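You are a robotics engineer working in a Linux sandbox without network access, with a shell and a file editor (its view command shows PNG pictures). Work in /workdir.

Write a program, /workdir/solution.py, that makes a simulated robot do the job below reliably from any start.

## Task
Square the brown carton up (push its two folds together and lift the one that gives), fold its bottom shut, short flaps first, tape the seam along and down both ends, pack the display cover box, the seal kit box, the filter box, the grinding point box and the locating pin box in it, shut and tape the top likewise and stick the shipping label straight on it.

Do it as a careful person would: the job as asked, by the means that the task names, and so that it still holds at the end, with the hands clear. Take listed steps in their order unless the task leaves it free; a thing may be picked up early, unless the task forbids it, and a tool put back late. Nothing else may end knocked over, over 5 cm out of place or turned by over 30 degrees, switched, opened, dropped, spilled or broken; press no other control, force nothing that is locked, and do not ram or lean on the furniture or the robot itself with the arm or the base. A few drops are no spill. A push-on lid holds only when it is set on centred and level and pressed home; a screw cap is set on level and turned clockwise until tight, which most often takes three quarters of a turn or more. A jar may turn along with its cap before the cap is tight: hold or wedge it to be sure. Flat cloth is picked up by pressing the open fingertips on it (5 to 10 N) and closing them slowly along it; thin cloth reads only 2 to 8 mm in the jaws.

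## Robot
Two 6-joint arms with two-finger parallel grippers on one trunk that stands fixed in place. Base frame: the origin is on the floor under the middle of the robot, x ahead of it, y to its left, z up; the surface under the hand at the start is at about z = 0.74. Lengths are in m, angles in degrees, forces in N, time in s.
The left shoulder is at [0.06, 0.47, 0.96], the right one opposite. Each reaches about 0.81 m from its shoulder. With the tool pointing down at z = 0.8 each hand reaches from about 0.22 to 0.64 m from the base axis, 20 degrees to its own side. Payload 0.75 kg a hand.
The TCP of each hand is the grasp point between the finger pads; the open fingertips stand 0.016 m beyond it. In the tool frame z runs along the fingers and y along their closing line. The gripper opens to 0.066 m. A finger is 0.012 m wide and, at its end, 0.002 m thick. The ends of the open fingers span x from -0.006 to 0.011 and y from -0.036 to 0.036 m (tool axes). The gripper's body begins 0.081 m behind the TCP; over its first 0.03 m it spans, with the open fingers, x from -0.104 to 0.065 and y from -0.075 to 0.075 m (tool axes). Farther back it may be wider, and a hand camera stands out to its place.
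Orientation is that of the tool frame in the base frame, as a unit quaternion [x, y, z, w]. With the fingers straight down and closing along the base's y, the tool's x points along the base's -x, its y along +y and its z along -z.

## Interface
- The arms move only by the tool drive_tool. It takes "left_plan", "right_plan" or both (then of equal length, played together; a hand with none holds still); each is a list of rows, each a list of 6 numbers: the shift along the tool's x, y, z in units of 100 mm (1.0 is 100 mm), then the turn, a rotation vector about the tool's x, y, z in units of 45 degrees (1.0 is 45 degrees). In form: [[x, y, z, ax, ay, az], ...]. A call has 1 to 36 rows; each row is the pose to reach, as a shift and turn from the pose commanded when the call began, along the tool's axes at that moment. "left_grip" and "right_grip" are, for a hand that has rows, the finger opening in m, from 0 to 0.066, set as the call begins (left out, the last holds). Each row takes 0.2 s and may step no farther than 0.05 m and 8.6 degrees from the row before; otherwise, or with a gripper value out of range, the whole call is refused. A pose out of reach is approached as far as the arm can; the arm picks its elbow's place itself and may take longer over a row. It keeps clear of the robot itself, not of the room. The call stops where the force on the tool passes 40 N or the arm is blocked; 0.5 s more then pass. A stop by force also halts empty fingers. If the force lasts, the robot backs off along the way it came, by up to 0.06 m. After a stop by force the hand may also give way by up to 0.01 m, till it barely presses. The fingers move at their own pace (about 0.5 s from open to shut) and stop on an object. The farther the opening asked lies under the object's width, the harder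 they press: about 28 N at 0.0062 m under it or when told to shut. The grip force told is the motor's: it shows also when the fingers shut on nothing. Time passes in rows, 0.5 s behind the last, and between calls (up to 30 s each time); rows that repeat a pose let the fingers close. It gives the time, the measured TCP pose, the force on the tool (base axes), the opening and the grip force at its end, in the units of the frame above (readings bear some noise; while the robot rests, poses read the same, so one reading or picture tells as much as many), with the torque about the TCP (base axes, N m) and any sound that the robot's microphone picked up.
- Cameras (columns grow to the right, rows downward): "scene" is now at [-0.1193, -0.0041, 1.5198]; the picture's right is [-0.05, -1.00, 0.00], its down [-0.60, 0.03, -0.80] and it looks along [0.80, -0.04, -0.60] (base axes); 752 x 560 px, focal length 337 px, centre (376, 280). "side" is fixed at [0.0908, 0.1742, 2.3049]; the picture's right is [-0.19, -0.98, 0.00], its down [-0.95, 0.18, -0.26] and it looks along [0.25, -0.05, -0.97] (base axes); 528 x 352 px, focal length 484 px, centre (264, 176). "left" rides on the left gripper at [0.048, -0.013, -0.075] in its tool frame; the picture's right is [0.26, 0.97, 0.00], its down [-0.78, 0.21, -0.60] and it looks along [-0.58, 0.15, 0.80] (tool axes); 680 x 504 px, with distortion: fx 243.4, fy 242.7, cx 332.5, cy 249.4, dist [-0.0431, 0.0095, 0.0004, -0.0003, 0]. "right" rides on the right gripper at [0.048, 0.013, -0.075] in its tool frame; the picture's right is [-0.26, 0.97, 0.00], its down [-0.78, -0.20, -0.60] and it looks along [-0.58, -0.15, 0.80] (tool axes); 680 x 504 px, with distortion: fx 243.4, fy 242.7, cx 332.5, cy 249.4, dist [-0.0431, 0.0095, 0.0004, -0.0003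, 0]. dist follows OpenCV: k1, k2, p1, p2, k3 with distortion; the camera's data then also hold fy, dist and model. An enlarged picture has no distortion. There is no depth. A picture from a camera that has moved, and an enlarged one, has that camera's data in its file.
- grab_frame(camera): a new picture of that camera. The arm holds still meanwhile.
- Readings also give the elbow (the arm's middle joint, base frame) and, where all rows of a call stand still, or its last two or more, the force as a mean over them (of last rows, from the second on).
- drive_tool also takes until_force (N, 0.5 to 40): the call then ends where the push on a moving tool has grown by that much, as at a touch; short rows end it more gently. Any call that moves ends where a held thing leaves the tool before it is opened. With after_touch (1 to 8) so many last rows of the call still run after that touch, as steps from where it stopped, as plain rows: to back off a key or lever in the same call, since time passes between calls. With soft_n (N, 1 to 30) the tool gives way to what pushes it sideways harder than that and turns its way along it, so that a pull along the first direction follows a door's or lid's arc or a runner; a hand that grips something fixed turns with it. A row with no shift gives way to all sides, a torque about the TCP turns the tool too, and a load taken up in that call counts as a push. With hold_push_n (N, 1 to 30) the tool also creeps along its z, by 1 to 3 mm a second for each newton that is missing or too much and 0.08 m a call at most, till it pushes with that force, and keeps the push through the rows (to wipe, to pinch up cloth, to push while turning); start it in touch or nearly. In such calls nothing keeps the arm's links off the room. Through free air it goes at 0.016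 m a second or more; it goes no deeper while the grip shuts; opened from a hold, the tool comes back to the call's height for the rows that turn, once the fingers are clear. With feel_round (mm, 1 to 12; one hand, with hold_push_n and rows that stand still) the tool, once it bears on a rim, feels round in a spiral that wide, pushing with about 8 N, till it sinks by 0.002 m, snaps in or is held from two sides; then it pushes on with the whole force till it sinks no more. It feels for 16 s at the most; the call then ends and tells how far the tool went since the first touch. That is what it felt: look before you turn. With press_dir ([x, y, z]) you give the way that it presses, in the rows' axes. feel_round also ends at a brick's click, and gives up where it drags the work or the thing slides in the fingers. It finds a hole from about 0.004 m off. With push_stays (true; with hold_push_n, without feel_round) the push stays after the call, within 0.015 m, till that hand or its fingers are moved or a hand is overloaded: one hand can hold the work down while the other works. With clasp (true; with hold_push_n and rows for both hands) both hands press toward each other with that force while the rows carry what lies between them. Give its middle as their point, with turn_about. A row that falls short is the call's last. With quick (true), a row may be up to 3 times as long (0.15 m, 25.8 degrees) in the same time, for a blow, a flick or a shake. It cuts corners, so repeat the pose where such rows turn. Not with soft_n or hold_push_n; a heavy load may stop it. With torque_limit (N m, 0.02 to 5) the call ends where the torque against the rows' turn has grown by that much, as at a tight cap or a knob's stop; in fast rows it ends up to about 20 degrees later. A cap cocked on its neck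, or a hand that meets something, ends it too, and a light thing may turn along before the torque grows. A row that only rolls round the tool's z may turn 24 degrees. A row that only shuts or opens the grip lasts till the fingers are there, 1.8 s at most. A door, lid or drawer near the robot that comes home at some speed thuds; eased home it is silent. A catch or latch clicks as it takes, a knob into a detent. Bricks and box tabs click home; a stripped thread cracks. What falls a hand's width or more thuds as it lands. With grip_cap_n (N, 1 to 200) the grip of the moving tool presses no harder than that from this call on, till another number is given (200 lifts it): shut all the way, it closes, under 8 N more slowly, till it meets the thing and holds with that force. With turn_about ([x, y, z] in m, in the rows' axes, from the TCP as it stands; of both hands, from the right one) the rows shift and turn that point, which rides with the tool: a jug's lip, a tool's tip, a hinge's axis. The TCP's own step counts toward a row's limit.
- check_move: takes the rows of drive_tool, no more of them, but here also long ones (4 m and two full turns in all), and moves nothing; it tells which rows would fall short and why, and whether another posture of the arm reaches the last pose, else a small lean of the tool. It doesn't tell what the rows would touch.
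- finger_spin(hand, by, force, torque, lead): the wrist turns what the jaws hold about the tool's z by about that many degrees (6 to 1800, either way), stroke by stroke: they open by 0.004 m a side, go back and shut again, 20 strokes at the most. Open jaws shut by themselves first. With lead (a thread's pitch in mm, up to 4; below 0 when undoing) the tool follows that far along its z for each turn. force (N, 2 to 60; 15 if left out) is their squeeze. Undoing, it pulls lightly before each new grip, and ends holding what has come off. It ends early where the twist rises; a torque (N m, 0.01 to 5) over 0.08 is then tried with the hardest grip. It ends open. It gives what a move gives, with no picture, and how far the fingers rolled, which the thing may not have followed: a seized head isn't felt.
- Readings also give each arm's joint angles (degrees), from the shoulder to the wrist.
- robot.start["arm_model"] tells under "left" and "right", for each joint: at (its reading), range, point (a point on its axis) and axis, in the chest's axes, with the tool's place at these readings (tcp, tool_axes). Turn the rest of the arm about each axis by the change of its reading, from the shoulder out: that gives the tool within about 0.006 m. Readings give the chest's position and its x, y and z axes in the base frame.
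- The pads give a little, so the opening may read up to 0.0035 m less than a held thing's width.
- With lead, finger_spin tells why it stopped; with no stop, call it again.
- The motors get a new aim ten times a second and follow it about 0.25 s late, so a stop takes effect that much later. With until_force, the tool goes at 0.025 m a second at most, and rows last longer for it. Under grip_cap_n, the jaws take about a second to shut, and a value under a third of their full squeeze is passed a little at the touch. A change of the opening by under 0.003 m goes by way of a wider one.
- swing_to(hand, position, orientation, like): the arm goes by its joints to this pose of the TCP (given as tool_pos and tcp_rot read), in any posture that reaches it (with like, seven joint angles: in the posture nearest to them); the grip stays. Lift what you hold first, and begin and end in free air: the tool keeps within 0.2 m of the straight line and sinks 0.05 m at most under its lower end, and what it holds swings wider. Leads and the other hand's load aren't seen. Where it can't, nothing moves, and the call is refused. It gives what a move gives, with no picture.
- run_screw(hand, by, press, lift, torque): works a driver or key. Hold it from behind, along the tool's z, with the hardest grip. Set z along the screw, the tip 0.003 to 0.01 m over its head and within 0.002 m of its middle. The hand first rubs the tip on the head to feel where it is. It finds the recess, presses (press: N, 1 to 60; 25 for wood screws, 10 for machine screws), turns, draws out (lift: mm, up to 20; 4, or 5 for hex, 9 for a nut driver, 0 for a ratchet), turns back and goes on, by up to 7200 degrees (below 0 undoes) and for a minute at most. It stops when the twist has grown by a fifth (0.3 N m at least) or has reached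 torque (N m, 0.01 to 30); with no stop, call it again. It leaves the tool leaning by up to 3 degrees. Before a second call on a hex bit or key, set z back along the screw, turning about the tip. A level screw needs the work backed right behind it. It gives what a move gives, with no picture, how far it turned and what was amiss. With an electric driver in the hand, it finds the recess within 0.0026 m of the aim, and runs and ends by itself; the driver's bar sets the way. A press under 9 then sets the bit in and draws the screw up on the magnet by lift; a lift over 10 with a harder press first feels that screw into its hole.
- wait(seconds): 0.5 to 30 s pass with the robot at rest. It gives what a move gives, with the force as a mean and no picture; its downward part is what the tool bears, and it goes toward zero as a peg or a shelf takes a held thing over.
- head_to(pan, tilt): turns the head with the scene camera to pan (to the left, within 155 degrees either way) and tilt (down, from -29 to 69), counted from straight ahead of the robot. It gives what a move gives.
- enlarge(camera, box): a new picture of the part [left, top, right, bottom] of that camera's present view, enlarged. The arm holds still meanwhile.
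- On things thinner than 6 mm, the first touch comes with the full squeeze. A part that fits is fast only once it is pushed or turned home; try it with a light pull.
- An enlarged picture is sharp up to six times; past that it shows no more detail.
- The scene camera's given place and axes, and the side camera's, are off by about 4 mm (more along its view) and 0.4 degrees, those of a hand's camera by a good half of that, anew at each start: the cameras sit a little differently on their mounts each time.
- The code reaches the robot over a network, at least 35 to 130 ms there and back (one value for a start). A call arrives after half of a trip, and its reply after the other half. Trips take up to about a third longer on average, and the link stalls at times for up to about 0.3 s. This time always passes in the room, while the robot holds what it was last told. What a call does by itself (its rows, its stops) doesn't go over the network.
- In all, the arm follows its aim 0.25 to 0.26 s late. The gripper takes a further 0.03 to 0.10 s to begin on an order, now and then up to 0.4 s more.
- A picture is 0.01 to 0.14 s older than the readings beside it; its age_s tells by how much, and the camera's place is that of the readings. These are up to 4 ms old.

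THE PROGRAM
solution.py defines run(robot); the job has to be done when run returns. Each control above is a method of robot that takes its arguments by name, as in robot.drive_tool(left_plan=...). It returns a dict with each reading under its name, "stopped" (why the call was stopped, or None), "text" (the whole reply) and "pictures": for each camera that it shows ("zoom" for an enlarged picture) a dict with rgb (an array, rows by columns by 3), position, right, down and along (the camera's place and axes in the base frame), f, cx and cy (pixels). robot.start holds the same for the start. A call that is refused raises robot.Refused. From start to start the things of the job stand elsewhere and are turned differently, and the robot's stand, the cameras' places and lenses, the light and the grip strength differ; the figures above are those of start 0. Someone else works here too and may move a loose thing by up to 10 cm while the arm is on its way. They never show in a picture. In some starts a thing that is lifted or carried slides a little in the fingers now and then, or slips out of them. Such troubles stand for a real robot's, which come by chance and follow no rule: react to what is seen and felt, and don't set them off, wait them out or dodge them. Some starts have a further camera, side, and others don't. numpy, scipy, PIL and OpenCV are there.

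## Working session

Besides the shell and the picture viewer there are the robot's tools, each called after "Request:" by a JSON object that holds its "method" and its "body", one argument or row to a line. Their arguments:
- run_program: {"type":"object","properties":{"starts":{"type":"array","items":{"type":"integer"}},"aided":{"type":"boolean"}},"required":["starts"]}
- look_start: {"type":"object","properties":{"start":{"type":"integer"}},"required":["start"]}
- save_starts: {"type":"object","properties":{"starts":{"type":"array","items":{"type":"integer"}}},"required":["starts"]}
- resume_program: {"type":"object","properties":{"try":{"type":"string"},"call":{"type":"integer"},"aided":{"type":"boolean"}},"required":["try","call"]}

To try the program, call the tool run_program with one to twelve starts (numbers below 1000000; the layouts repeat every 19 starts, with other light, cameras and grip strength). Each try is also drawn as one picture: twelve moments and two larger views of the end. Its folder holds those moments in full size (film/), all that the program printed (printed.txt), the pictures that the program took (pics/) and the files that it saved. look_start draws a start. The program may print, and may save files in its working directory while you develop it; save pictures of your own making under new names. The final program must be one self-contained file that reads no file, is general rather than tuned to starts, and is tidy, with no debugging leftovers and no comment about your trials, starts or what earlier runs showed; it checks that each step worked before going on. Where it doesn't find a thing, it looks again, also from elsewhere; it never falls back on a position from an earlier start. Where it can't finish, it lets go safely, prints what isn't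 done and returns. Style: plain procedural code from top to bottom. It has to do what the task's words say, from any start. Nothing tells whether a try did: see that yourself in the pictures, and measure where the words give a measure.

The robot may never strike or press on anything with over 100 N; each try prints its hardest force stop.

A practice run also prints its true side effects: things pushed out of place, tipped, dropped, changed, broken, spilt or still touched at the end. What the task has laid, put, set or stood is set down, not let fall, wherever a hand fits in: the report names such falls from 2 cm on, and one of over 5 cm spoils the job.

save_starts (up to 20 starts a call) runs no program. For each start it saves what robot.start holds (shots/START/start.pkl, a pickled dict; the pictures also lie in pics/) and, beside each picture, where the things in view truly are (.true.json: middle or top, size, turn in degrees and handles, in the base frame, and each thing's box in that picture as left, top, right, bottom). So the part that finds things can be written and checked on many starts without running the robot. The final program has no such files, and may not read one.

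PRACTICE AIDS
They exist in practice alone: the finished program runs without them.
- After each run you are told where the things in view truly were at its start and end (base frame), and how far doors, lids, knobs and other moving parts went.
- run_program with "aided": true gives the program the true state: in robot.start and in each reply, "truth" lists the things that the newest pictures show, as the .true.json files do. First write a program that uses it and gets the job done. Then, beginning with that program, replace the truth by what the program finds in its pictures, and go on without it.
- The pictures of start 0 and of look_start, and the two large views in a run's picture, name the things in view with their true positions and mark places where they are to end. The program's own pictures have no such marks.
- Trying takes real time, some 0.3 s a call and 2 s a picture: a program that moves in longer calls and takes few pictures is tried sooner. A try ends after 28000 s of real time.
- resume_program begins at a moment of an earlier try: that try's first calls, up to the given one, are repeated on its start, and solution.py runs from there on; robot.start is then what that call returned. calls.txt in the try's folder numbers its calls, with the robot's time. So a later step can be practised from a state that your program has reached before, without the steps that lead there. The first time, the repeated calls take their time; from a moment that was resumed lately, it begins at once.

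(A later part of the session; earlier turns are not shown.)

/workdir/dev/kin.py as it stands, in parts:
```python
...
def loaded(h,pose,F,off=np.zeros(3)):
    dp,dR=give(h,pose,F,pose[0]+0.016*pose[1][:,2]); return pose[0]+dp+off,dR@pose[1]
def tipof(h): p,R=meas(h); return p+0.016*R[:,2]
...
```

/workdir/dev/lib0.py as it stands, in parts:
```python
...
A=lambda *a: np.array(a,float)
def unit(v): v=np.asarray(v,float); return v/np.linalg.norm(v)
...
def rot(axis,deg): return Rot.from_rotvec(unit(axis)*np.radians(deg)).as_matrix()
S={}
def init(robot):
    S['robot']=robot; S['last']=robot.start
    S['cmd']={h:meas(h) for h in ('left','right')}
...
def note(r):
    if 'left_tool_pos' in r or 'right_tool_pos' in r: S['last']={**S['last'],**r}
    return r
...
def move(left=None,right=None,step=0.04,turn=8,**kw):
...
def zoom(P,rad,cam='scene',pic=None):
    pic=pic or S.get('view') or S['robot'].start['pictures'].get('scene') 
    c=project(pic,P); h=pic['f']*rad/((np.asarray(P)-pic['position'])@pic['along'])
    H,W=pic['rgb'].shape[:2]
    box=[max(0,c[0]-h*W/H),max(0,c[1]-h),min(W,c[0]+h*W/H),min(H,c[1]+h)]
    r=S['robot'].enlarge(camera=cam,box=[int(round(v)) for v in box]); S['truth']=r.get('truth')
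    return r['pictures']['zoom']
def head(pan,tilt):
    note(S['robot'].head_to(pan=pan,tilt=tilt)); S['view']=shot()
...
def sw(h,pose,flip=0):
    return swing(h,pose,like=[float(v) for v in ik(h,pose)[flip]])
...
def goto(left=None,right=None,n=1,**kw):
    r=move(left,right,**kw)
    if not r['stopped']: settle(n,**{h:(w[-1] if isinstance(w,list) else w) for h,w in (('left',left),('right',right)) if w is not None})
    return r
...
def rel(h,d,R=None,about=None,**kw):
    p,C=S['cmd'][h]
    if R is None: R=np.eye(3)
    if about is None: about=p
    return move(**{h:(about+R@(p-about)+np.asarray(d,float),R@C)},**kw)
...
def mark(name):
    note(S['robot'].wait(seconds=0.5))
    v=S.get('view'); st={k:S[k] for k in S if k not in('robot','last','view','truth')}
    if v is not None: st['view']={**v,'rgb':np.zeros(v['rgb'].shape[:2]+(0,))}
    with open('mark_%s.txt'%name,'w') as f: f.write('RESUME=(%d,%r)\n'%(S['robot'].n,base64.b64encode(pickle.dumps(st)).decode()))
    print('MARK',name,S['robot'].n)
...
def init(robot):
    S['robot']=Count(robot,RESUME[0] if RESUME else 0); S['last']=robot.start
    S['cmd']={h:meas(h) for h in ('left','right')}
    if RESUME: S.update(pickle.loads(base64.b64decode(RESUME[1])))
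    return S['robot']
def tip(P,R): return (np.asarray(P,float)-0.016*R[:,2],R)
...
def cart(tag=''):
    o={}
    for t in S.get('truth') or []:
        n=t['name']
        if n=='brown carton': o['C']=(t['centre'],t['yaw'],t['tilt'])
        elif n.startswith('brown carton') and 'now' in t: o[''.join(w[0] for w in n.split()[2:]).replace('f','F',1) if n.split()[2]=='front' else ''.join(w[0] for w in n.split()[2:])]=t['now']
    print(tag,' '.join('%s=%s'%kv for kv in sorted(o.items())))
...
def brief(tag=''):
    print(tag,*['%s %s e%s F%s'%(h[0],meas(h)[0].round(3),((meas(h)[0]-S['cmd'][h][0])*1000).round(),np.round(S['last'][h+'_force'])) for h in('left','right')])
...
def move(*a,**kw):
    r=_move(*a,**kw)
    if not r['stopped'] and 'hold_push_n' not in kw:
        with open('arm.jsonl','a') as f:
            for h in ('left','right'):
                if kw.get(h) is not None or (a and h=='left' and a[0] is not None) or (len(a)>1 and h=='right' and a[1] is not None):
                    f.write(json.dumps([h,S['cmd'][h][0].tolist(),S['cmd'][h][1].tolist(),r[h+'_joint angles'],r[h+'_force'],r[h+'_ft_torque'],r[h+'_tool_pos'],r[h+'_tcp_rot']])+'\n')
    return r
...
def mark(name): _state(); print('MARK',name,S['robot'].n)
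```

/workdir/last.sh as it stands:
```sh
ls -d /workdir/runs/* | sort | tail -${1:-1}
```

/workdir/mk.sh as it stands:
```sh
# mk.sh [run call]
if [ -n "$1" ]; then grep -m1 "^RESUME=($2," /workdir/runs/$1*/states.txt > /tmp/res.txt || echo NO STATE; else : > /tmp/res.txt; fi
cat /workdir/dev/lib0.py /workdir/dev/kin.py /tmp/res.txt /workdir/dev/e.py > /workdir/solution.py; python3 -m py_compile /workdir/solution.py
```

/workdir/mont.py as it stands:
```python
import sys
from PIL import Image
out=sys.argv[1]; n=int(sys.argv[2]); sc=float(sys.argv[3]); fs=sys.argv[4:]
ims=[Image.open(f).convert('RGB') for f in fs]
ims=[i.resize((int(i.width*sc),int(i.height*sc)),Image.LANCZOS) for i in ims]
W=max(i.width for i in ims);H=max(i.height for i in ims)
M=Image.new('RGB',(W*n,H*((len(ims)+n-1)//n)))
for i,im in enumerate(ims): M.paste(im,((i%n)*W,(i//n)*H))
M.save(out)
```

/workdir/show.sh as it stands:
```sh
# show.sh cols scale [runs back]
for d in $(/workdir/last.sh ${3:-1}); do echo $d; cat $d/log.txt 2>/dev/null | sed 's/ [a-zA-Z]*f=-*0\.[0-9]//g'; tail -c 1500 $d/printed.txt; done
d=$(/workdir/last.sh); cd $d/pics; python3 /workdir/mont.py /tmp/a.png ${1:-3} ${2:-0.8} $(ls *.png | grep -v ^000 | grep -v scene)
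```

View /tmp/a.png

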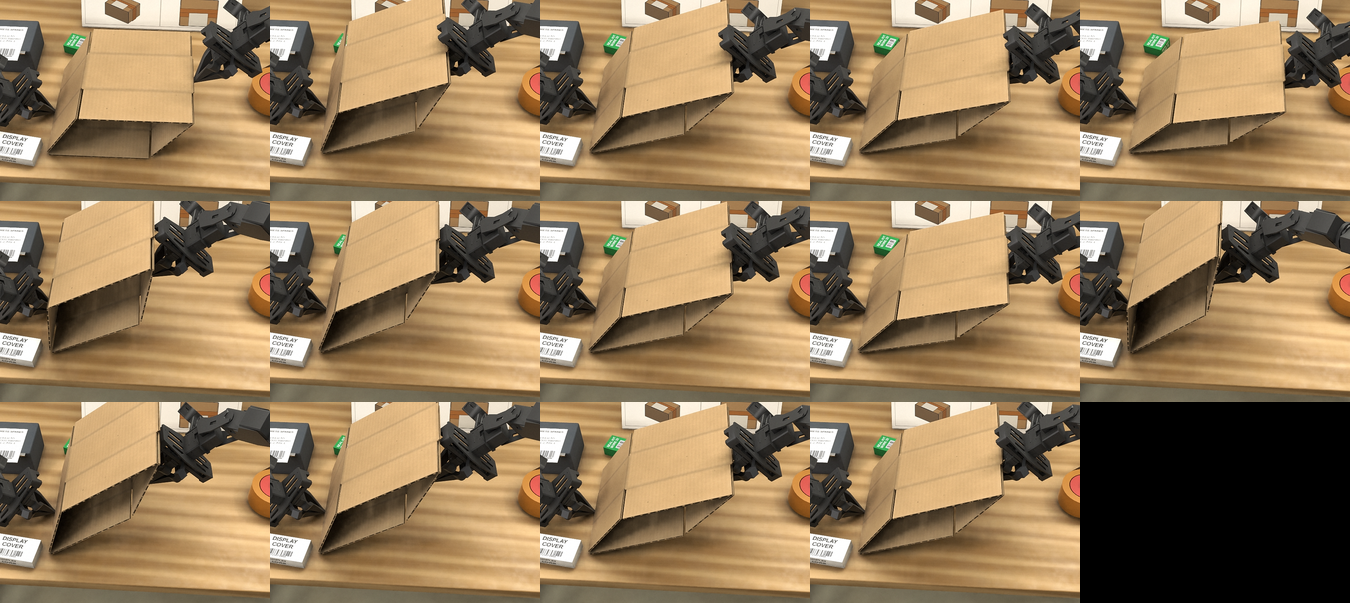

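```bash
cd /workdir; cat > dev/e.py <<'E'
def run(robot):
    robot=init(robot)
    x=0.465
    RR=rot(X,30)@D; RL=rot(X,-35)@D
    sw('right',tip([x,-0.14,0.88],RR)); sw('left',tip([x,0.25,0.88],RL)); head(0,55)
    move(left=S['cmd']['left'],right=S['cmd']['right'],left_grip=0,right_grip=0.03)
    off={'left':A(0,0,0.003),'right':A(0,0,0.004)}
    goto(right=tip([x,-0.136,0.77],RR),left=tip([x,0.246,0.76],RL),n=1); brief('over')
    C=A(0.44,0.03,0.82)
    P={}; R={'left':RL,'right':RR}
    def go(F,n=2,tag='',see=True,u=None,**kw):
        if u is None: u=unit(P['left']-P['right'])
        for i in range(n):
            r=move(**{h:loaded(h,tip(P[h],R[h]),F*u*(1 if h=='right' else -1),off[h]) for h in P},step=0.015,**kw)
            for h in P: off[h]+=(P[h]-tipof(h))*A(0.5,0,0.5)*(F>10)
        brief('%s F%d'%(tag,F))
        if see: zoom(C,0.2); cart()
    def at(a,ax,ay,tilt,w,left=True):
        R['right']=rot(X,tilt)@D; z=R['right'][:,2]; y=R['right'][:,1]
        c=A(ax,ay-0.22-0.15*np.cos(np.radians(a)),0.7435+0.15*np.sin(np.radians(a)))
        if a<30: P['right']=c+0.006*z+(w/2-0.0035)*y
        else:
            d1=A(0,1,0); d2=A(0,np.cos(np.radians(a)),-np.sin(np.radians(a)))
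            n1=Z; n2=A(0,-np.sin(np.radians(a)),-np.cos(np.radians(a)))
            v=np.linalg.solve([n1[1:],n2[1:]],[0.0035-w/2*y@n1,0.0035+w/2*y@n2]); P['right']=c+A(0,*v)
        if left: P['left']=A(ax,ay+0.003,0.742)
        else: P.pop('left',None)
    at(2,x,0.235,30,0.03); go(0,2,see=False); go(10,1,see=False); go(22,2); mark('pinch')
    for a in (8,14,22): at(a,x,0.235,30,0.03); go(22,1,a,a>15)
    at(45,0.45,0.21,35,0.02); go(10,1,45,right_grip=0.02)
    at(65,0.43,0.16,42,0.02); go(6,1,65)
    at(82,0.41,0.11,45,0.02); go(6,1,82); mark('up')
    down=lambda a:A(0,np.cos(np.radians(a)),-np.sin(np.radians(a)))
    go(8,1,82,u=down(82)*0+A(0,0.1,-1),see=False) if 0 else None
    at(85,0.41,0.11,45,0.02,False); go(8,1,85,False,u=down(85))
    rel('left',A(0,0.05,0.2))
    for top in (100,120):
        for a in (90,100,110,120):
            if a<=top: at(a,0.41,0.11,45,0.02,False); go(8,1,a,a==top,u=down(a))
        mark(top)
        for a in (top-15,top-30): at(a,0.41,0.11,45,0.02,False); go(4,1,a,False,u=down(a))
        P['right']+=A(0,-0.012,0.012); go(0,1,'off',u=Z)
        at(a,0.41,0.11,45,0.02,False); go(4,1,a,False,u=down(a))
    P['right']+=A(0,-0.03,0.03); go(0,1,'off',u=Z)
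    note(robot.wait(seconds=20)); zoom(C,0.22); cart()
    mark('end')
E
./mk.sh
```

```text
(no output)
```

Request:
{"method": "run_program", "body": {
  "starts": [2],
  "aided": true
}}

```text
start 2: the program ran to its end; ended at 60 s after 47 calls; force stops 0; side effects: none; picture: runs/021_start2/film.png
truly, at the start (base frame, m): brown carton middle [0.465, 0.125, 0.742], turned -90.0 degrees; display cover box middle [0.344, 0.31, 0.752], turned -98.0 degrees; brown carton inside top [0.42, 0.125, 0.818], turned -90.0 degrees; seal kit box middle [0.67, 0.221, 0.752], turned -18.0 degrees; filter box middle [0.489, 0.428, 0.758], turned -147.0 degrees; grinding point box middle [0.357, 0.568, 0.751], turned 152.0 degrees; locating pin box middle [0.484, -0.443, 0.754], turned -180.0 degrees; shipping label middle [0.6, 0.37, 0.815], turned -90.0 degrees; brown carton back bottom flap middle [0.376, -0.025, 0.751], turned to 0.0 degrees (shut 90.0, open 0.0); brown carton back wall middle [0.465, -0.025, 0.751], turned to 178.0 degrees (shut 90.0, open 0.0); brown carton front bottom flap middle [0.376, 0.125, 0.742], turned to 0.0 degrees (shut 90.0, open 0.0); brown carton left bottom flap middle [0.38, 0.16, 0.748], turned to 0.0 degrees (shut 90.0, open 0.0); brown carton left wall middle [0.465, 0.16, 0.748], turned to 2.0 degrees (shut 90.0, open 0.0); brown carton back top flap middle [0.554, -0.025, 0.751], turned to 0.0 degrees (shut 90.0, open 0.0); label feeder middle [0.626, 0.37, 0.777], turned -90.0 degrees; brown carton front top flap middle [0.554, 0.125, 0.742], turned to 0.0 degrees (shut 90.0, open 0.0)
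truly, at the end (base frame, m): brown carton middle [0.391, 0.11, 0.742], turned -86.0 degrees; display cover box middle [0.344, 0.31, 0.752], turned -98.0 degrees; brown carton inside top [0.347, 0.106, 0.818], turned -86.0 degrees; seal kit box middle [0.67, 0.221, 0.752], turned -18.0 degrees; filter box middle [0.489, 0.428, 0.758], turned -147.0 degrees; grinding point box middle [0.357, 0.568, 0.751], turned 152.0 degrees; locating pin box middle [0.484, -0.443, 0.754], turned -180.0 degrees; shipping label middle [0.6, 0.37, 0.815], turned -90.0 degrees; brown carton back wall middle [0.4, -0.018, 0.823], turned to 149.0 degrees (shut 90.0, open 0.0); brown carton left wall middle [0.388, 0.156, 0.784], turned to 31.0 degrees (shut 90.0, open 0.0); brown carton right wall middle [0.404, -0.065, 0.781], turned to 31.0 degrees (shut 90.0, open 0.0); brown carton left top flap middle [0.472, 0.163, 0.784], turned to 0.2 degrees (shut 90.0, open 0.0); brown carton back top flap middle [0.489, -0.012, 0.823], turned to 0.0 degrees (shut 90.0, open 0.0); brown carton back bottom flap middle [0.312, -0.025, 0.823], turned to 0.1 degrees (shut 90.0, open 0.0); brown carton right bottom flap middle [0.319, -0.071, 0.781], turned to 0.8 degrees (shut 90.0, open 0.0); brown carton left bottom flap middle [0.303, 0.15, 0.784], turned to 0.2 degrees (shut 90.0, open 0.0)
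truly, parts that move: brown carton back bottom flap turns from 90 (shut) to 0 (open) degrees: 0 at the start, 0 to 0.1 on the way, 0.1 at the end; brown carton back wall turns from 90 (shut) to 0 (open) degrees: 178 at the start, 96 to 178 on the way, 149 at the end; brown carton front bottom flap turns from 90 (shut) to 0 (open) degrees: 0 at the start, 0 to 0.9 on the way, 0.9 at the end; brown carton left bottom flap turns from 90 (shut) to 0 (open) degrees: 0 at the start, 0 to 0.2 on the way, 0.2 at the end; brown carton left wall turns from 90 (shut) to 0 (open) degrees: 2 at the start, 2 to 84 on the way, 31 at the end; brown carton back top flap turns from 90 (shut) to 0 (open) degrees: 0 at the start, 0 to 0 on the way, 0 at the end; brown carton front top flap turns from 90 (shut) to 0 (open) degrees: 0 at the start, 0 to 0.4 on the way, 0.4 at the end; brown carton left top flap turns from 90 (shut) to 0 (open) degrees: 0 at the start, 0 to 0.2 on the way, 0.2 at the end
```

```bash
cd /workdir; ./show.sh 4 0.45
```

```text
/workdir/runs/021_start2
over l [0.4633 0.248  0.7557] F[-1.  0.  0.] r [ 0.4652 -0.1381  0.765 ] F[2. 2. 0.]
 F0 l [0.4602 0.2427 0.7394] F[-6.  3.  3.] r [ 0.4621 -0.129   0.753 ] F[-11.  -9.  15.]
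 F10 l [0.4554 0.231  0.7399] F[-6.  8.  2.] r [ 0.4633 -0.1251  0.7536] F[ -7. -16.  14.]
 F22 l [0.463  0.232  0.7397] F[-8. 22.  2.] r [ 0.4644 -0.1227  0.7538] F[-14. -31.  18.]
 C=([0.47, 0.124, 0.742], -91.0, 0) bw=178.0 lw=2.0
MARK pinch 13
8 F22 l [0.4637 0.232  0.7405] F[-5. 21.  1.] r [ 0.4643 -0.1229  0.7537] F[ -1. -22.   6.]
14 F22 l [0.4646 0.2312 0.7416] F[-5. 19.  1.] r [ 0.4559 -0.1226  0.7557] F[  2. -20.  -5.]
22 F22 l [0.465  0.2324 0.7416] F[-6. 21.  1.] r [ 0.4622 -0.119   0.7866] F[ -1. -22.  -3.]
 C=([0.471, 0.125, 0.75], -91.0, 4) bw=175.6 lw=4.4
45 F10 l [0.4547 0.2119 0.7409] F[ 5.  7. -3.] r [ 0.4508 -0.1011  0.8554] F[ 7. -2.  1.]
 C=([0.46, 0.103, 0.742], -92.0, 0) bw=133.4 lw=46.6 rw=46.6
65 F6 l [0.4312 0.1636 0.7404] F[ 3.  3. -2.] r [ 0.4304 -0.1118  0.8842] F[ 6. -0.  0.]
 C=([0.437, 0.054, 0.742], -91.0, 0) bw=113.9 lw=66.1 rw=66.1
STOP stopped in row 4 (right hand): the held thing left the tool; the commanded pose is now the measured one
82 F6 l [0.4111 0.1135 0.7448] F[0. 1. 0.] r [ 0.4116 -0.124   0.8994] F[-0. -1.  1.]
 C=([0.417, 0.003, 0.745], -91.0, 1) bw=96.0 lw=84.0 rw=84.0
MARK up 23
85 F8 l [0.4111 0.1136 0.7448] F[0. 0. 0.] r [ 0.4129 -0.1255  0.8983] F[-2. -2. -1.]
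90 F8 l [0.4064 0.1643 0.9362] F[ 0. -0. -3.] r [ 0.4116 -0.1122  0.9034] F[-5. -4.  1.]
100 F8 l [0.4065 0.1642 0.9365] F[-0.  1. -3.] r [ 0.4132 -0.0904  0.9   ] F[-5. -3.  0.]
 C=([0.391, 0.11, 0.742], -86.0, 0) bw=149.0 lw=31.0
MARK 100 28
85 F4 l [0.4068 0.1644 0.9367] F[ 1. -1. -4.] r [ 0.4135 -0.1172  0.9021] F[ 6.  4. -1.]
70 F4 l [0.407  0.1643 0.9371] F[ 0. -1. -3.] r [ 0.4127 -0.1501  0.8952] F[ 6.  4. -3.]
off F0 l [0.4072 0.1641 0.9372] F[ 1. -1. -2.] r [ 0.4162 -0.1622  0.9123] F[ 4.  3. -2.]
 C=([0.391, 0.11, 0.742], -86.0, 0) bw=149.0 lw=31.0
70 F4 l [0.4073 0.164  0.9375] F[ 0. -1. -3.] r [ 0.4143 -0.1528  0.9042] F[-2. -2.  2.]
90 F8 l [0.4073 0.1642 0.938 ] F[ 1.  0. -3.] r [ 0.4109 -0.1114  0.9029] F[-4. -4.  0.]
100 F8 l [0.4074 0.1641 0.9382] F[ 2. -0. -3.] r [ 0.4136 -0.0908  0.8999] F[-5. -3.  0.]
110 F8 l [0.4075 0.1641 0.9384] F[ 0. -1. -2.] r [ 0.4161 -0.07    0.8917] F[-5. -4.  0.]
120 F8 l [0.4077 0.1641 0.9384] F[ 1.  0. -4.] r [ 0.4194 -0.0508  0.8805] F[-5. -4.  0.]
 C=([0.391, 0.11, 0.742], -86.0, 0) bw=149.0 lw=31.0
MARK 120 38
105 F4 l [0.4078 0.164  0.9387] F[ 1.  1. -2.] r [ 0.4162 -0.0713  0.8949] F[ 6.  5. -3.]
90 F4 l [0.4079 0.164  0.9389] F[ 2. -0. -2.] r [ 0.4146 -0.1053  0.9012] F[ 6.  4. -1.]
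off F0 l [0.408  0.1641 0.9393] F[ 2. -1. -2.] r [ 0.4162 -0.115   0.9206] F[ 6.  4. -1.]
 C=([0.391, 0.11, 0.742], -86.0, 0) bw=149.0 lw=31.0
90 F4 l [0.4081 0.164  0.9395] F[ 2. -0. -3.] r [ 0.4154 -0.1098  0.9108] F[-3. -2.  2.]
off F0 l [0.4082 0.164  0.9397] F[ 2. -1. -2.] r [ 0.4165 -0.1333  0.9389] F[ 5.  3. -1.]
 C=([0.391, 0.11, 0.742], -86.0, 0) bw=149.0 lw=31.0
 C=([0.391, 0.11, 0.742], -86.0, 0) bw=149.0 lw=31.0
MARK end 47
```

View /tmp/a.png

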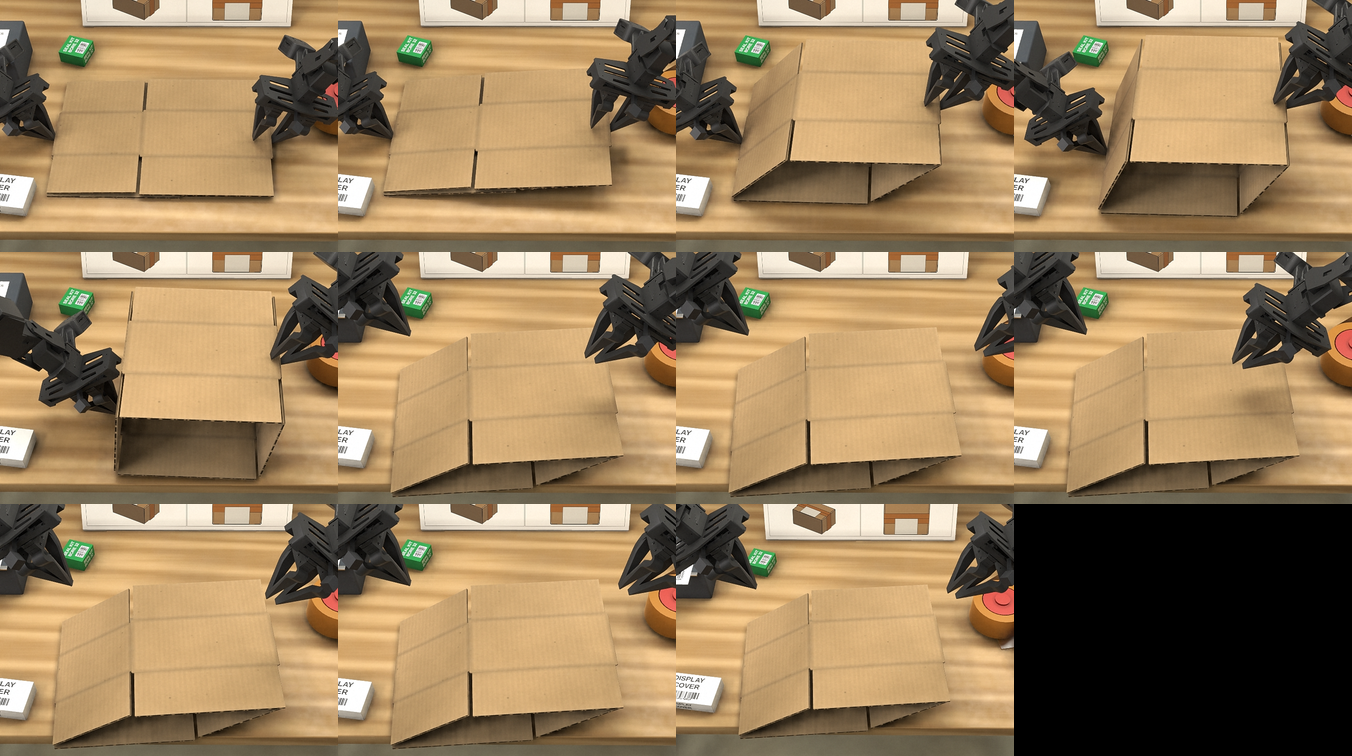

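```bash
cd /workdir; cat > dev/e.py <<'E'
def run(robot):
    robot=init(robot)
    C=A(0.44,0.03,0.82)
    def see(t=''): brief(t); zoom(C,0.2); cart()
    rel('right',A(0,0.012,-0.002)); brief()
    for i in range(5):
        rel('right',A(0,0,-0.004)); brief()
        if S['last']['right_force'][2]>8: break
    see()
    rel('left',A(0,0.04,0.03)); rel('left',A(0,0.05,0.15)); see('left off'); mark('one')
    a0=88
    f=lambda a:A(0,-0.15*np.cos(np.radians(a)),0.15*np.sin(np.radians(a)))
    def to(a):
        nonlocal a0
        p,R=S['cmd']['right']; move(right=[(p+f(t)-f(a0),R) for t in np.linspace(a0,a,2+int(abs(a-a0)/6))[1:]]); a0=a
    for a in (100,112,124): to(a); see(a)
    mark('over')
    for a in (100,85): to(a); see(a)
    rel('right',A(0,-0.012,0.02)); see('off')
    rel('right',A(0,-0.04,0.03)); see('off')
    note(robot.wait(seconds=20)); see()
    mark('end')
E
./mk.sh 021 23
```

```text
(no output)
```

Request:
{"method": "resume_program", "body": {
  "try": "021_start2",
  "call": 23,
  "aided": true
}}

```text
start 2: the program ran to its end; ended at 55 s after 24 calls; force stops 0; side effects: none; picture: runs/022_start2/film.png
truly, at the start (base frame, m): brown carton middle [0.465, 0.125, 0.742], turned -90.0 degrees; display cover box middle [0.344, 0.31, 0.752], turned -98.0 degrees; brown carton inside top [0.42, 0.125, 0.818], turned -90.0 degrees; seal kit box middle [0.67, 0.221, 0.752], turned -18.0 degrees; filter box middle [0.489, 0.428, 0.758], turned -147.0 degrees; grinding point box middle [0.357, 0.568, 0.751], turned 152.0 degrees; locating pin box middle [0.484, -0.443, 0.754], turned -180.0 degrees; shipping label middle [0.6, 0.37, 0.815], turned -90.0 degrees; brown carton back bottom flap middle [0.376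, -0.025, 0.751], turned to 0.0 degrees (shut 90.0, open 0.0); brown carton back wall middle [0.465, -0.025, 0.751], turned to 178.0 degrees (shut 90.0, open 0.0); brown carton front bottom flap middle [0.376, 0.125, 0.742], turned to 0.0 degrees (shut 90.0, open 0.0); brown carton left bottom flap middle [0.38, 0.16, 0.748], turned to 0.0 degrees (shut 90.0, open 0.0); brown carton left wall middle [0.465, 0.16, 0.748], turned to 2.0 degrees (shut 90.0, open 0.0); brown carton back top flap middle [0.554, -0.025, 0.751], turned to 0.0 degrees (shut 90.0, open 0.0); label feeder middle [0.626, 0.37, 0.777], turned -90.0 degrees; brown carton front top flap middle [0.554, 0.125, 0.742], turned to 0.0 degrees (shut 90.0, open 0.0)
truly, at the end (base frame, m): brown carton middle [0.422, 0.023, 0.742], turned -92.0 degrees; display cover box middle [0.344, 0.31, 0.752], turned -98.0 degrees; brown carton inside top [0.377, 0.025, 0.818], turned -92.0 degrees; seal kit box middle [0.67, 0.221, 0.752], turned -18.0 degrees; filter box middle [0.489, 0.428, 0.758], turned -147.0 degrees; grinding point box middle [0.357, 0.568, 0.751], turned 152.0 degrees; locating pin box middle [0.484, -0.443, 0.754], turned -180.0 degrees; shipping label middle [0.6, 0.37, 0.815], turned -90.0 degrees; brown carton back wall middle [0.419, -0.066, 0.866], turned to 126.7 degrees (shut 90.0, open 0.0); brown carton right wall middle [0.416, -0.133, 0.803], turned to 53.3 degrees (shut 90.0, open 0.0); brown carton left wall middle [0.424, 0.09, 0.805], turned to 53.3 degrees (shut 90.0, open 0.0); brown carton back bottom flap middle [0.33, -0.063, 0.866], turned to 0.0 degrees (shut 90.0, open 0.0); brown carton right bottom flap middle [0.332, -0.13, 0.803], turned to -0.0 degrees (shut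 90.0, open 0.0); brown carton back top flap middle [0.508, -0.069, 0.866], turned to 0.0 degrees (shut 90.0, open 0.0); brown carton left bottom flap middle [0.34, 0.093, 0.805], turned to 0.0 degrees (shut 90.0, open 0.0); brown carton right top flap middle [0.501, -0.136, 0.803], turned to -0.0 degrees (shut 90.0, open 0.0)
truly, parts that move: brown carton back bottom flap turns from 90 (shut) to 0 (open) degrees: 0 at the start, 0 to 0 on the way, 0 at the end; brown carton back wall turns from 90 (shut) to 0 (open) degrees: 178 at the start, 66.1 to 178 on the way, 126.7 at the end; brown carton front bottom flap turns from 90 (shut) to 0 (open) degrees: 0 at the start, 0 to 0.9 on the way, 0.9 at the end; brown carton left bottom flap turns from 90 (shut) to 0 (open) degrees: 0 at the start, 0 to 0 on the way, 0 at the end; brown carton left wall turns from 90 (shut) to 0 (open) degrees: 2 at the start, 2 to 113.9 on the way, 53.3 at the end; brown carton back top flap turns from 90 (shut) to 0 (open) degrees: 0 at the start, 0 to 0 on the way, 0 at the end; brown carton front top flap turns from 90 (shut) to 0 (open) degrees: 0 at the start, 0 to 0 on the way, 0 at the end; brown carton left top flap turns from 90 (shut) to 0 (open) degrees: 0 at the start, 0 to 0 on the way, 0 at the end
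```

```bash
cd /workdir; ./show.sh 4 0.45
```

```text
/workdir/runs/022_start2
 l [0.4121 0.1146 0.7448] F[1. 2. 0.] r [ 0.4133 -0.118   0.8981] F[-5. -5.  2.]
 l [0.4129 0.1157 0.7448] F[ 0.  2. -0.] r [ 0.4139 -0.1168  0.8972] F[-5. -6.  5.]
 l [0.4141 0.1167 0.7446] F[ 1.  2. -0.] r [ 0.4137 -0.1155  0.8963] F[-5. -6.  7.]
 l [0.4149 0.1178 0.7447] F[ 1.  3. -1.] r [ 0.4144 -0.114   0.8964] F[-5. -6.  9.]
 l [0.4149 0.1178 0.7447] F[ 1.  3. -1.] r [ 0.4144 -0.114   0.8964] F[-5. -6.  9.]
 C=([0.42, 0.006, 0.743], -92.0, 1) bw=93.6 lw=86.4 rw=86.4
left off l [0.4068 0.202  0.917 ] F[ 0. -0. -2.] r [ 0.4145 -0.1123  0.8961] F[-3. -4.  8.]
 C=([0.42, 0.006, 0.742], -92.0, 0) bw=93.8 lw=86.2 rw=86.2
MARK one 31
100 l [0.4064 0.2024 0.9176] F[ 2. -1. -3.] r [ 0.4157 -0.0804  0.895 ] F[-4. -4.  6.]
 C=([0.42, 0.006, 0.742], -92.0, 0) bw=80.5 lw=99.5 rw=99.5
STOP stopped in row 3 (right hand): the held thing left the tool; the commanded pose is now the measured one
112 l [0.4065 0.2026 0.9177] F[-1.  0. -1.] r [ 0.4162 -0.0662  0.8914] F[5. 4. 0.]
 C=([0.42, 0.006, 0.742], -92.0, 0) bw=74.4 lw=105.6 rw=105.6
124 l [0.4065 0.2025 0.9177] F[-1.  2. -1.] r [ 0.4185 -0.0451  0.8842] F[-4. -4.  4.]
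 C=([0.422, 0.009, 0.742], -92.0, 0) bw=66.1 lw=113.9 rw=113.9
MARK over 37
100 l [0.4065 0.2025 0.9178] F[-1.  1.  0.] r [ 0.4166 -0.0986  0.897 ] F[ 6.  4. -1.]
 C=([0.422, 0.009, 0.742], -92.0, 0) bw=89.3 lw=90.7 rw=90.7
85 l [0.4066 0.2025 0.9178] F[-1.  0.  0.] r [ 0.4158 -0.1378  0.8986] F[ 6.  3. -1.]
 C=([0.422, 0.023, 0.742], -92.0, 0) bw=111.8 lw=68.2 rw=68.2
off l [0.4066 0.2025 0.9178] F[-2.  1.  0.] r [ 0.4159 -0.149   0.9195] F[ 4.  3. -2.]
 C=([0.422, 0.023, 0.742], -92.0, 0) bw=126.2 lw=53.8 rw=53.8
off l [0.4066 0.2024 0.9178] F[-2.  1.  0.] r [ 0.4166 -0.1888  0.9508] F[ 6.  3. -1.]
 C=([0.422, 0.023, 0.742], -92.0, 0) bw=126.7 lw=53.3 rw=53.3
 l [0.4066 0.2022 0.9177] F[-1.  0.  0.] r [ 0.4147 -0.1905  0.9516] F[ 3.  2. -1.]
 C=([0.422, 0.023, 0.742], -92.0, 0) bw=126.7 lw=53.3 rw=53.3
MARK end 47
```

View /tmp/a.png

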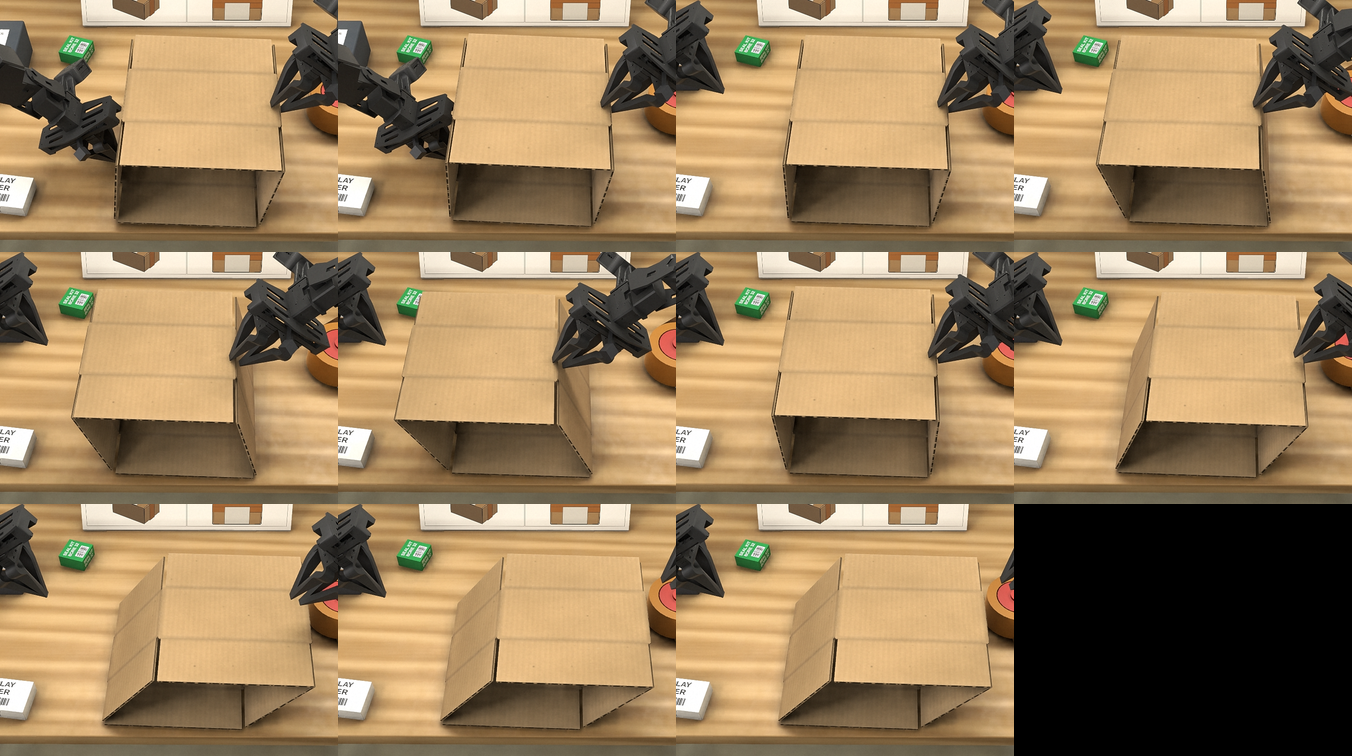

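```bash
cd /workdir; cat >> dev/lib0.py <<'E'
_move2=move
def move(left=None,right=None,**kw):
    r=_move2(left=left,right=right,**kw)
    for i in range(3):
        if not (r['stopped'] and 'held thing left' in r['stopped']) or S.get('holding'): break
        r=_move2(**{h:(w[-1] if isinstance(w,list) else w) for h,w in (('left',left),('right',right)) if w is not None},**kw)
    return r
E
cat > dev/e.py <<'E'
def run(robot):
    robot=init(robot)
    C=A(0.44,0.03,0.82)
    def see(t=''): brief(t); zoom(C,0.2); cart()
    a0=114
    f=lambda a:A(0,-0.15*np.cos(np.radians(a)),0.15*np.sin(np.radians(a)))
    def to(a):
        nonlocal a0
        p,R=S['cmd']['right']; move(right=[(p+f(t)-f(a0),R) for t in np.linspace(a0,a,2+int(abs(a-a0)/6))[1:]]); a0=a
    note(robot.wait(seconds=30)); see()
    for a in (95,75): to(a); see(a)
    rel('right',A(0,-0.012,0.02)); see('off')
    rel('right',A(0,-0.04,0.03)); see('off')
E
./mk.sh 022 37
```

```text
(no output)
```

Request:
{"method": "resume_program", "body": {
  "try": "022_start2",
  "call": 37,
  "aided": true
}}

```text
start 2: the program ran to its end; ended at 65 s after 10 calls; force stops 0; side effects: none; picture: runs/023_start2/film.png
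truly, at the start (base frame, m): brown carton middle [0.465, 0.125, 0.742], turned -90.0 degrees; display cover box middle [0.344, 0.31, 0.752], turned -98.0 degrees; brown carton inside top [0.42, 0.125, 0.818], turned -90.0 degrees; seal kit box middle [0.67, 0.221, 0.752], turned -18.0 degrees; filter box middle [0.489, 0.428, 0.758], turned -147.0 degrees; grinding point box middle [0.357, 0.568, 0.751], turned 152.0 degrees; locating pin box middle [0.484, -0.443, 0.754], turned -180.0 degrees; shipping label middle [0.6, 0.37, 0.815], turned -90.0 degrees; brown carton back bottom flap middle [0.376, -0.025, 0.751], turned to 0.0 degrees (shut 90.0, open 0.0); brown carton back wall middle [0.465, -0.025, 0.751], turned to 178.0 degrees (shut 90.0, open 0.0); brown carton front bottom flap middle [0.376, 0.125, 0.742], turned to 0.0 degrees (shut 90.0, open 0.0); brown carton left bottom flap middle [0.38, 0.16, 0.748], turned to 0.0 degrees (shut 90.0, open 0.0); brown carton left wall middle [0.465, 0.16, 0.748], turned to 2.0 degrees (shut 90.0, open 0.0); brown carton back top flap middle [0.554, -0.025, 0.751], turned to 0.0 degrees (shut 90.0, open 0.0); label feeder middle [0.626, 0.37, 0.777], turned -90.0 degrees; brown carton front top flap middle [0.554, 0.125, 0.742], turned to 0.0 degrees (shut 90.0, open 0.0)
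truly, at the end (base frame, m): brown carton middle [0.422, 0.009, 0.742], turned -92.0 degrees; display cover box middle [0.344, 0.31, 0.752], turned -98.0 degrees; seal kit box middle [0.67, 0.221, 0.752], turned -18.0 degrees; filter box middle [0.489, 0.428, 0.758], turned -147.0 degrees; grinding point box middle [0.357, 0.568, 0.751], turned 152.0 degrees; locating pin box middle [0.484, -0.443, 0.754], turned -180.0 degrees; shipping label middle [0.6, 0.37, 0.815], turned -90.0 degrees; brown carton right wall middle [0.417, -0.133, 0.811], turned to 65.5 degrees (shut 90.0, open 0.0); brown carton back wall middle [0.42, -0.053, 0.882], turned to 114.5 degrees (shut 90.0, open 0.0); brown carton right bottom flap middle [0.332, -0.131, 0.811], turned to -0.0 degrees (shut 90.0, open 0.0); brown carton right top flap middle [0.502, -0.136, 0.811], turned to -0.0 degrees (shut 90.0, open 0.0); brown carton left wall middle [0.424, 0.09, 0.813], turned to 65.5 degrees (shut 90.0, open 0.0); brown carton back bottom flap middle [0.331, -0.05, 0.882], turned to 0.0 degrees (shut 90.0, open 0.0); brown carton left bottom flap middle [0.339, 0.093, 0.813], turned to -0.0 degrees (shut 90.0, open 0.0); brown carton back top flap middle [0.509, -0.055, 0.882], turned to 0.0 degrees (shut 90.0, open 0.0); brown carton left top flap middle [0.509, 0.087, 0.813], turned to -0.0 degrees (shut 90.0, open 0.0)
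truly, parts that move: brown carton back bottom flap turns from 90 (shut) to 0 (open) degrees: 0 at the start, 0 to 0 on the way, 0 at the end; brown carton back wall turns from 90 (shut) to 0 (open) degrees: 178 at the start, 65.3 to 178 on the way, 114.5 at the end; brown carton front bottom flap turns from 90 (shut) to 0 (open) degrees: 0 at the start, 0 to 0.9 on the way, 0.9 at the end; brown carton left bottom flap turns from 90 (shut) to 0 (open) degrees: 0 at the start, 0 to 0 on the way, -0 at the end; brown carton left wall turns from 90 (shut) to 0 (open) degrees: 2 at the start, 2 to 114.7 on the way, 65.5 at the end; brown carton back top flap turns from 90 (shut) to 0 (open) degrees: 0 at the start, 0 to 0 on the way, 0 at the end; brown carton front top flap turns from 90 (shut) to 0 (open) degrees: 0 at the start, 0 to 0 on the way, 0 at the end; brown carton right wall turns from 90 (shut) to 0 (open) degrees: 84 at the start, 65.5 to 114.7 on the way, 65.5 at the end
```

```bash
cd /workdir; ./show.sh 4 0.45; python3 - <<'E'
s=open('dev/e.py').read()
s=s[:s.index("    note(robot.wait")]+'''    for a in (126,138,150): to(a); see(a)
    mark('over')
    for a in (130,110,90): to(a); see(a)
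    rel('right',A(0,-0.012,0.02)); see('off')
    rel('right',A(0,-0.04,0.03)); see('off'); mark('end')
'''
open('dev/e.py','w').write(s)
E
./mk.sh 022 37
```

```text
/workdir/runs/023_start2
 l [0.4066 0.2022 0.9176] F[-1. -0.  0.] r [ 0.4185 -0.043   0.8831] F[-1. -1.  3.]
 C=([0.422, 0.009, 0.742], -92.0, 0) bw=65.3 lw=114.7 rw=114.7
95 l [0.4066 0.2022 0.9176] F[ 0.  0. -1.] r [ 0.4171 -0.0851  0.895 ] F[4. 4. 4.]
 C=([0.422, 0.009, 0.742], -92.0, 0) bw=82.2 lw=97.8 rw=97.8
75 l [0.4066 0.2022 0.9176] F[-1.  1.  1.] r [ 0.4156 -0.1354  0.8935] F[1. 1. 7.]
 C=([0.422, 0.009, 0.742], -92.0, 0) bw=101.7 lw=78.3 rw=78.3
off l [0.4066 0.2022 0.9176] F[-0. -0. -0.] r [ 0.4164 -0.1515  0.9023] F[ 6.  2. -2.]
 C=([0.422, 0.009, 0.742], -92.0, 0) bw=112.6 lw=67.4 rw=67.4
off l [0.4065 0.2022 0.9176] F[-0. -0.  0.] r [ 0.417  -0.1925  0.9337] F[ 5.  2. -2.]
 C=([0.422, 0.009, 0.742], -92.0, 0) bw=114.5 lw=65.5 rw=65.5
```

Request:
{"method": "resume_program", "body": {
  "try": "022_start2",
  "call": 37,
  "aided": true
}}

```text
start 2: the program ran to its end; ended at 40 s after 16 calls; force stops 0; side effects: none; picture: runs/024_start2/film.png
truly, at the start (base frame, m): brown carton middle [0.465, 0.125, 0.742], turned -90.0 degrees; display cover box middle [0.344, 0.31, 0.752], turned -98.0 degrees; brown carton inside top [0.42, 0.125, 0.818], turned -90.0 degrees; seal kit box middle [0.67, 0.221, 0.752], turned -18.0 degrees; filter box middle [0.489, 0.428, 0.758], turned -147.0 degrees; grinding point box middle [0.357, 0.568, 0.751], turned 152.0 degrees; locating pin box middle [0.484, -0.443, 0.754], turned -180.0 degrees; shipping label middle [0.6, 0.37, 0.815], turned -90.0 degrees; brown carton back bottom flap middle [0.376, -0.025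, 0.751], turned to 0.0 degrees (shut 90.0, open 0.0); brown carton back wall middle [0.465, -0.025, 0.751], turned to 178.0 degrees (shut 90.0, open 0.0); brown carton front bottom flap middle [0.376, 0.125, 0.742], turned to 0.0 degrees (shut 90.0, open 0.0); brown carton left bottom flap middle [0.38, 0.16, 0.748], turned to 0.0 degrees (shut 90.0, open 0.0); brown carton left wall middle [0.465, 0.16, 0.748], turned to 2.0 degrees (shut 90.0, open 0.0); brown carton back top flap middle [0.554, -0.025, 0.751], turned to 0.0 degrees (shut 90.0, open 0.0); label feeder middle [0.626, 0.37, 0.777], turned -90.0 degrees; brown carton front top flap middle [0.554, 0.125, 0.742], turned to 0.0 degrees (shut 90.0, open 0.0)
truly, at the end (base frame, m): brown carton middle [0.434, 0.047, 0.742], turned -92.0 degrees; display cover box middle [0.344, 0.31, 0.752], turned -98.0 degrees; seal kit box middle [0.67, 0.221, 0.752], turned -18.0 degrees; filter box middle [0.489, 0.428, 0.758], turned -147.0 degrees; grinding point box middle [0.357, 0.568, 0.751], turned 152.0 degrees; locating pin box middle [0.484, -0.443, 0.754], turned -180.0 degrees; shipping label middle [0.6, 0.37, 0.815], turned -90.0 degrees; brown carton left wall middle [0.437, 0.151, 0.818], turned to 83.5 degrees (shut 90.0, open 0.0); brown carton left bottom flap middle [0.353, 0.154, 0.818], turned to 0.0 degrees (shut 90.0, open 0.0); brown carton right wall middle [0.43, -0.073, 0.818], turned to 83.5 degrees (shut 90.0, open 0.0); brown carton right bottom flap middle [0.345, -0.07, 0.818], turned to -0.0 degrees (shut 90.0, open 0.0); brown carton left top flap middle [0.522, 0.148, 0.818], turned to 0.0 degrees (shut 90.0, open 0.0); brown carton right top flap middle [0.515, -0.076, 0.818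], turned to -0.0 degrees (shut 90.0, open 0.0); brown carton back wall middle [0.433, 0.03, 0.894], turned to 96.5 degrees (shut 90.0, open 0.0); brown carton back bottom flap middle [0.344, 0.034, 0.894], turned to 0.0 degrees (shut 90.0, open 0.0); brown carton back top flap middle [0.522, 0.027, 0.894], turned to 0.0 degrees (shut 90.0, open 0.0)
truly, parts that move: brown carton back bottom flap turns from 90 (shut) to 0 (open) degrees: 0 at the start, 0 to 0 on the way, 0 at the end; brown carton back wall turns from 90 (shut) to 0 (open) degrees: 178 at the start, 45 to 178 on the way, 96.5 at the end; brown carton front bottom flap turns from 90 (shut) to 0 (open) degrees: 0 at the start, 0 to 0.9 on the way, 0.9 at the end; brown carton left bottom flap turns from 90 (shut) to 0 (open) degrees: 0 at the start, 0 to 0 on the way, 0 at the end; brown carton left wall turns from 90 (shut) to 0 (open) degrees: 2 at the start, 2 to 135 on the way, 83.5 at the end; brown carton back top flap turns from 90 (shut) to 0 (open) degrees: 0 at the start, 0 to 0 on the way, 0 at the end; brown carton front top flap turns from 90 (shut) to 0 (open) degrees: 0 at the start, 0 to 0 on the way, 0 at the end; brown carton right wall turns from 90 (shut) to 0 (open) degrees: 113.9 at the start, 83.5 to 135 on the way, 83.5 at the end
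```

```bash
cd /workdir; ./show.sh 4 0.45
```

```text
/workdir/runs/024_start2
126 l [0.4065 0.2026 0.9177] F[-2.  0. -0.] r [ 0.4196 -0.0186  0.8663] F[-5. -5.  3.]
 C=([0.422, 0.009, 0.742], -92.0, 0) bw=52.8 lw=127.2 rw=127.2
138 l [0.4065 0.2026 0.9177] F[-1.  1.  1.] r [0.4239 0.0044 0.8534] F[-4. -8.  9.]
 C=([0.425, 0.019, 0.742], -92.0, 0) bw=45.0 lw=135.0 rw=135.0
150 l [0.4066 0.2025 0.9177] F[-1.  1. -0.] r [0.4341 0.0279 0.8534] F[ -7. -11.  22.]
 C=([0.434, 0.044, 0.742], -92.0, 0) bw=45.0 lw=135.0 rw=135.0
MARK over 43
130 l [0.4066 0.2025 0.9177] F[-2.  1. -0.] r [ 0.4163 -0.0058  0.8475] F[ 6.  5. -3.]
 C=([0.434, 0.044, 0.742], -92.0, 0) bw=54.2 lw=125.8 rw=125.8
110 l [0.4066 0.2025 0.9177] F[-1.  1. -0.] r [ 0.4161 -0.0504  0.8739] F[ 7.  5. -2.]
 C=([0.434, 0.047, 0.742], -92.0, 0) bw=78.0 lw=102.0 rw=102.0
90 l [0.4066 0.2025 0.9177] F[-1.  1.  0.] r [ 0.4165 -0.1017  0.8856] F[ 6.  5. -3.]
 C=([0.434, 0.047, 0.742], -92.0, 0) bw=96.1 lw=83.9 rw=83.9
off l [0.4066 0.2025 0.9177] F[-1.  0.  0.] r [ 0.4161 -0.113   0.9061] F[ 5.  4. -2.]
 C=([0.434, 0.047, 0.742], -92.0, 0) bw=96.5 lw=83.5 rw=83.5
off l [0.4066 0.2024 0.9177] F[-1.  2. -0.] r [ 0.4162 -0.1538  0.9374] F[ 5.  3. -1.]
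 C=([0.434, 0.047, 0.742], -92.0, 0) bw=96.5 lw=83.5 rw=83.5
MARK end 53
```

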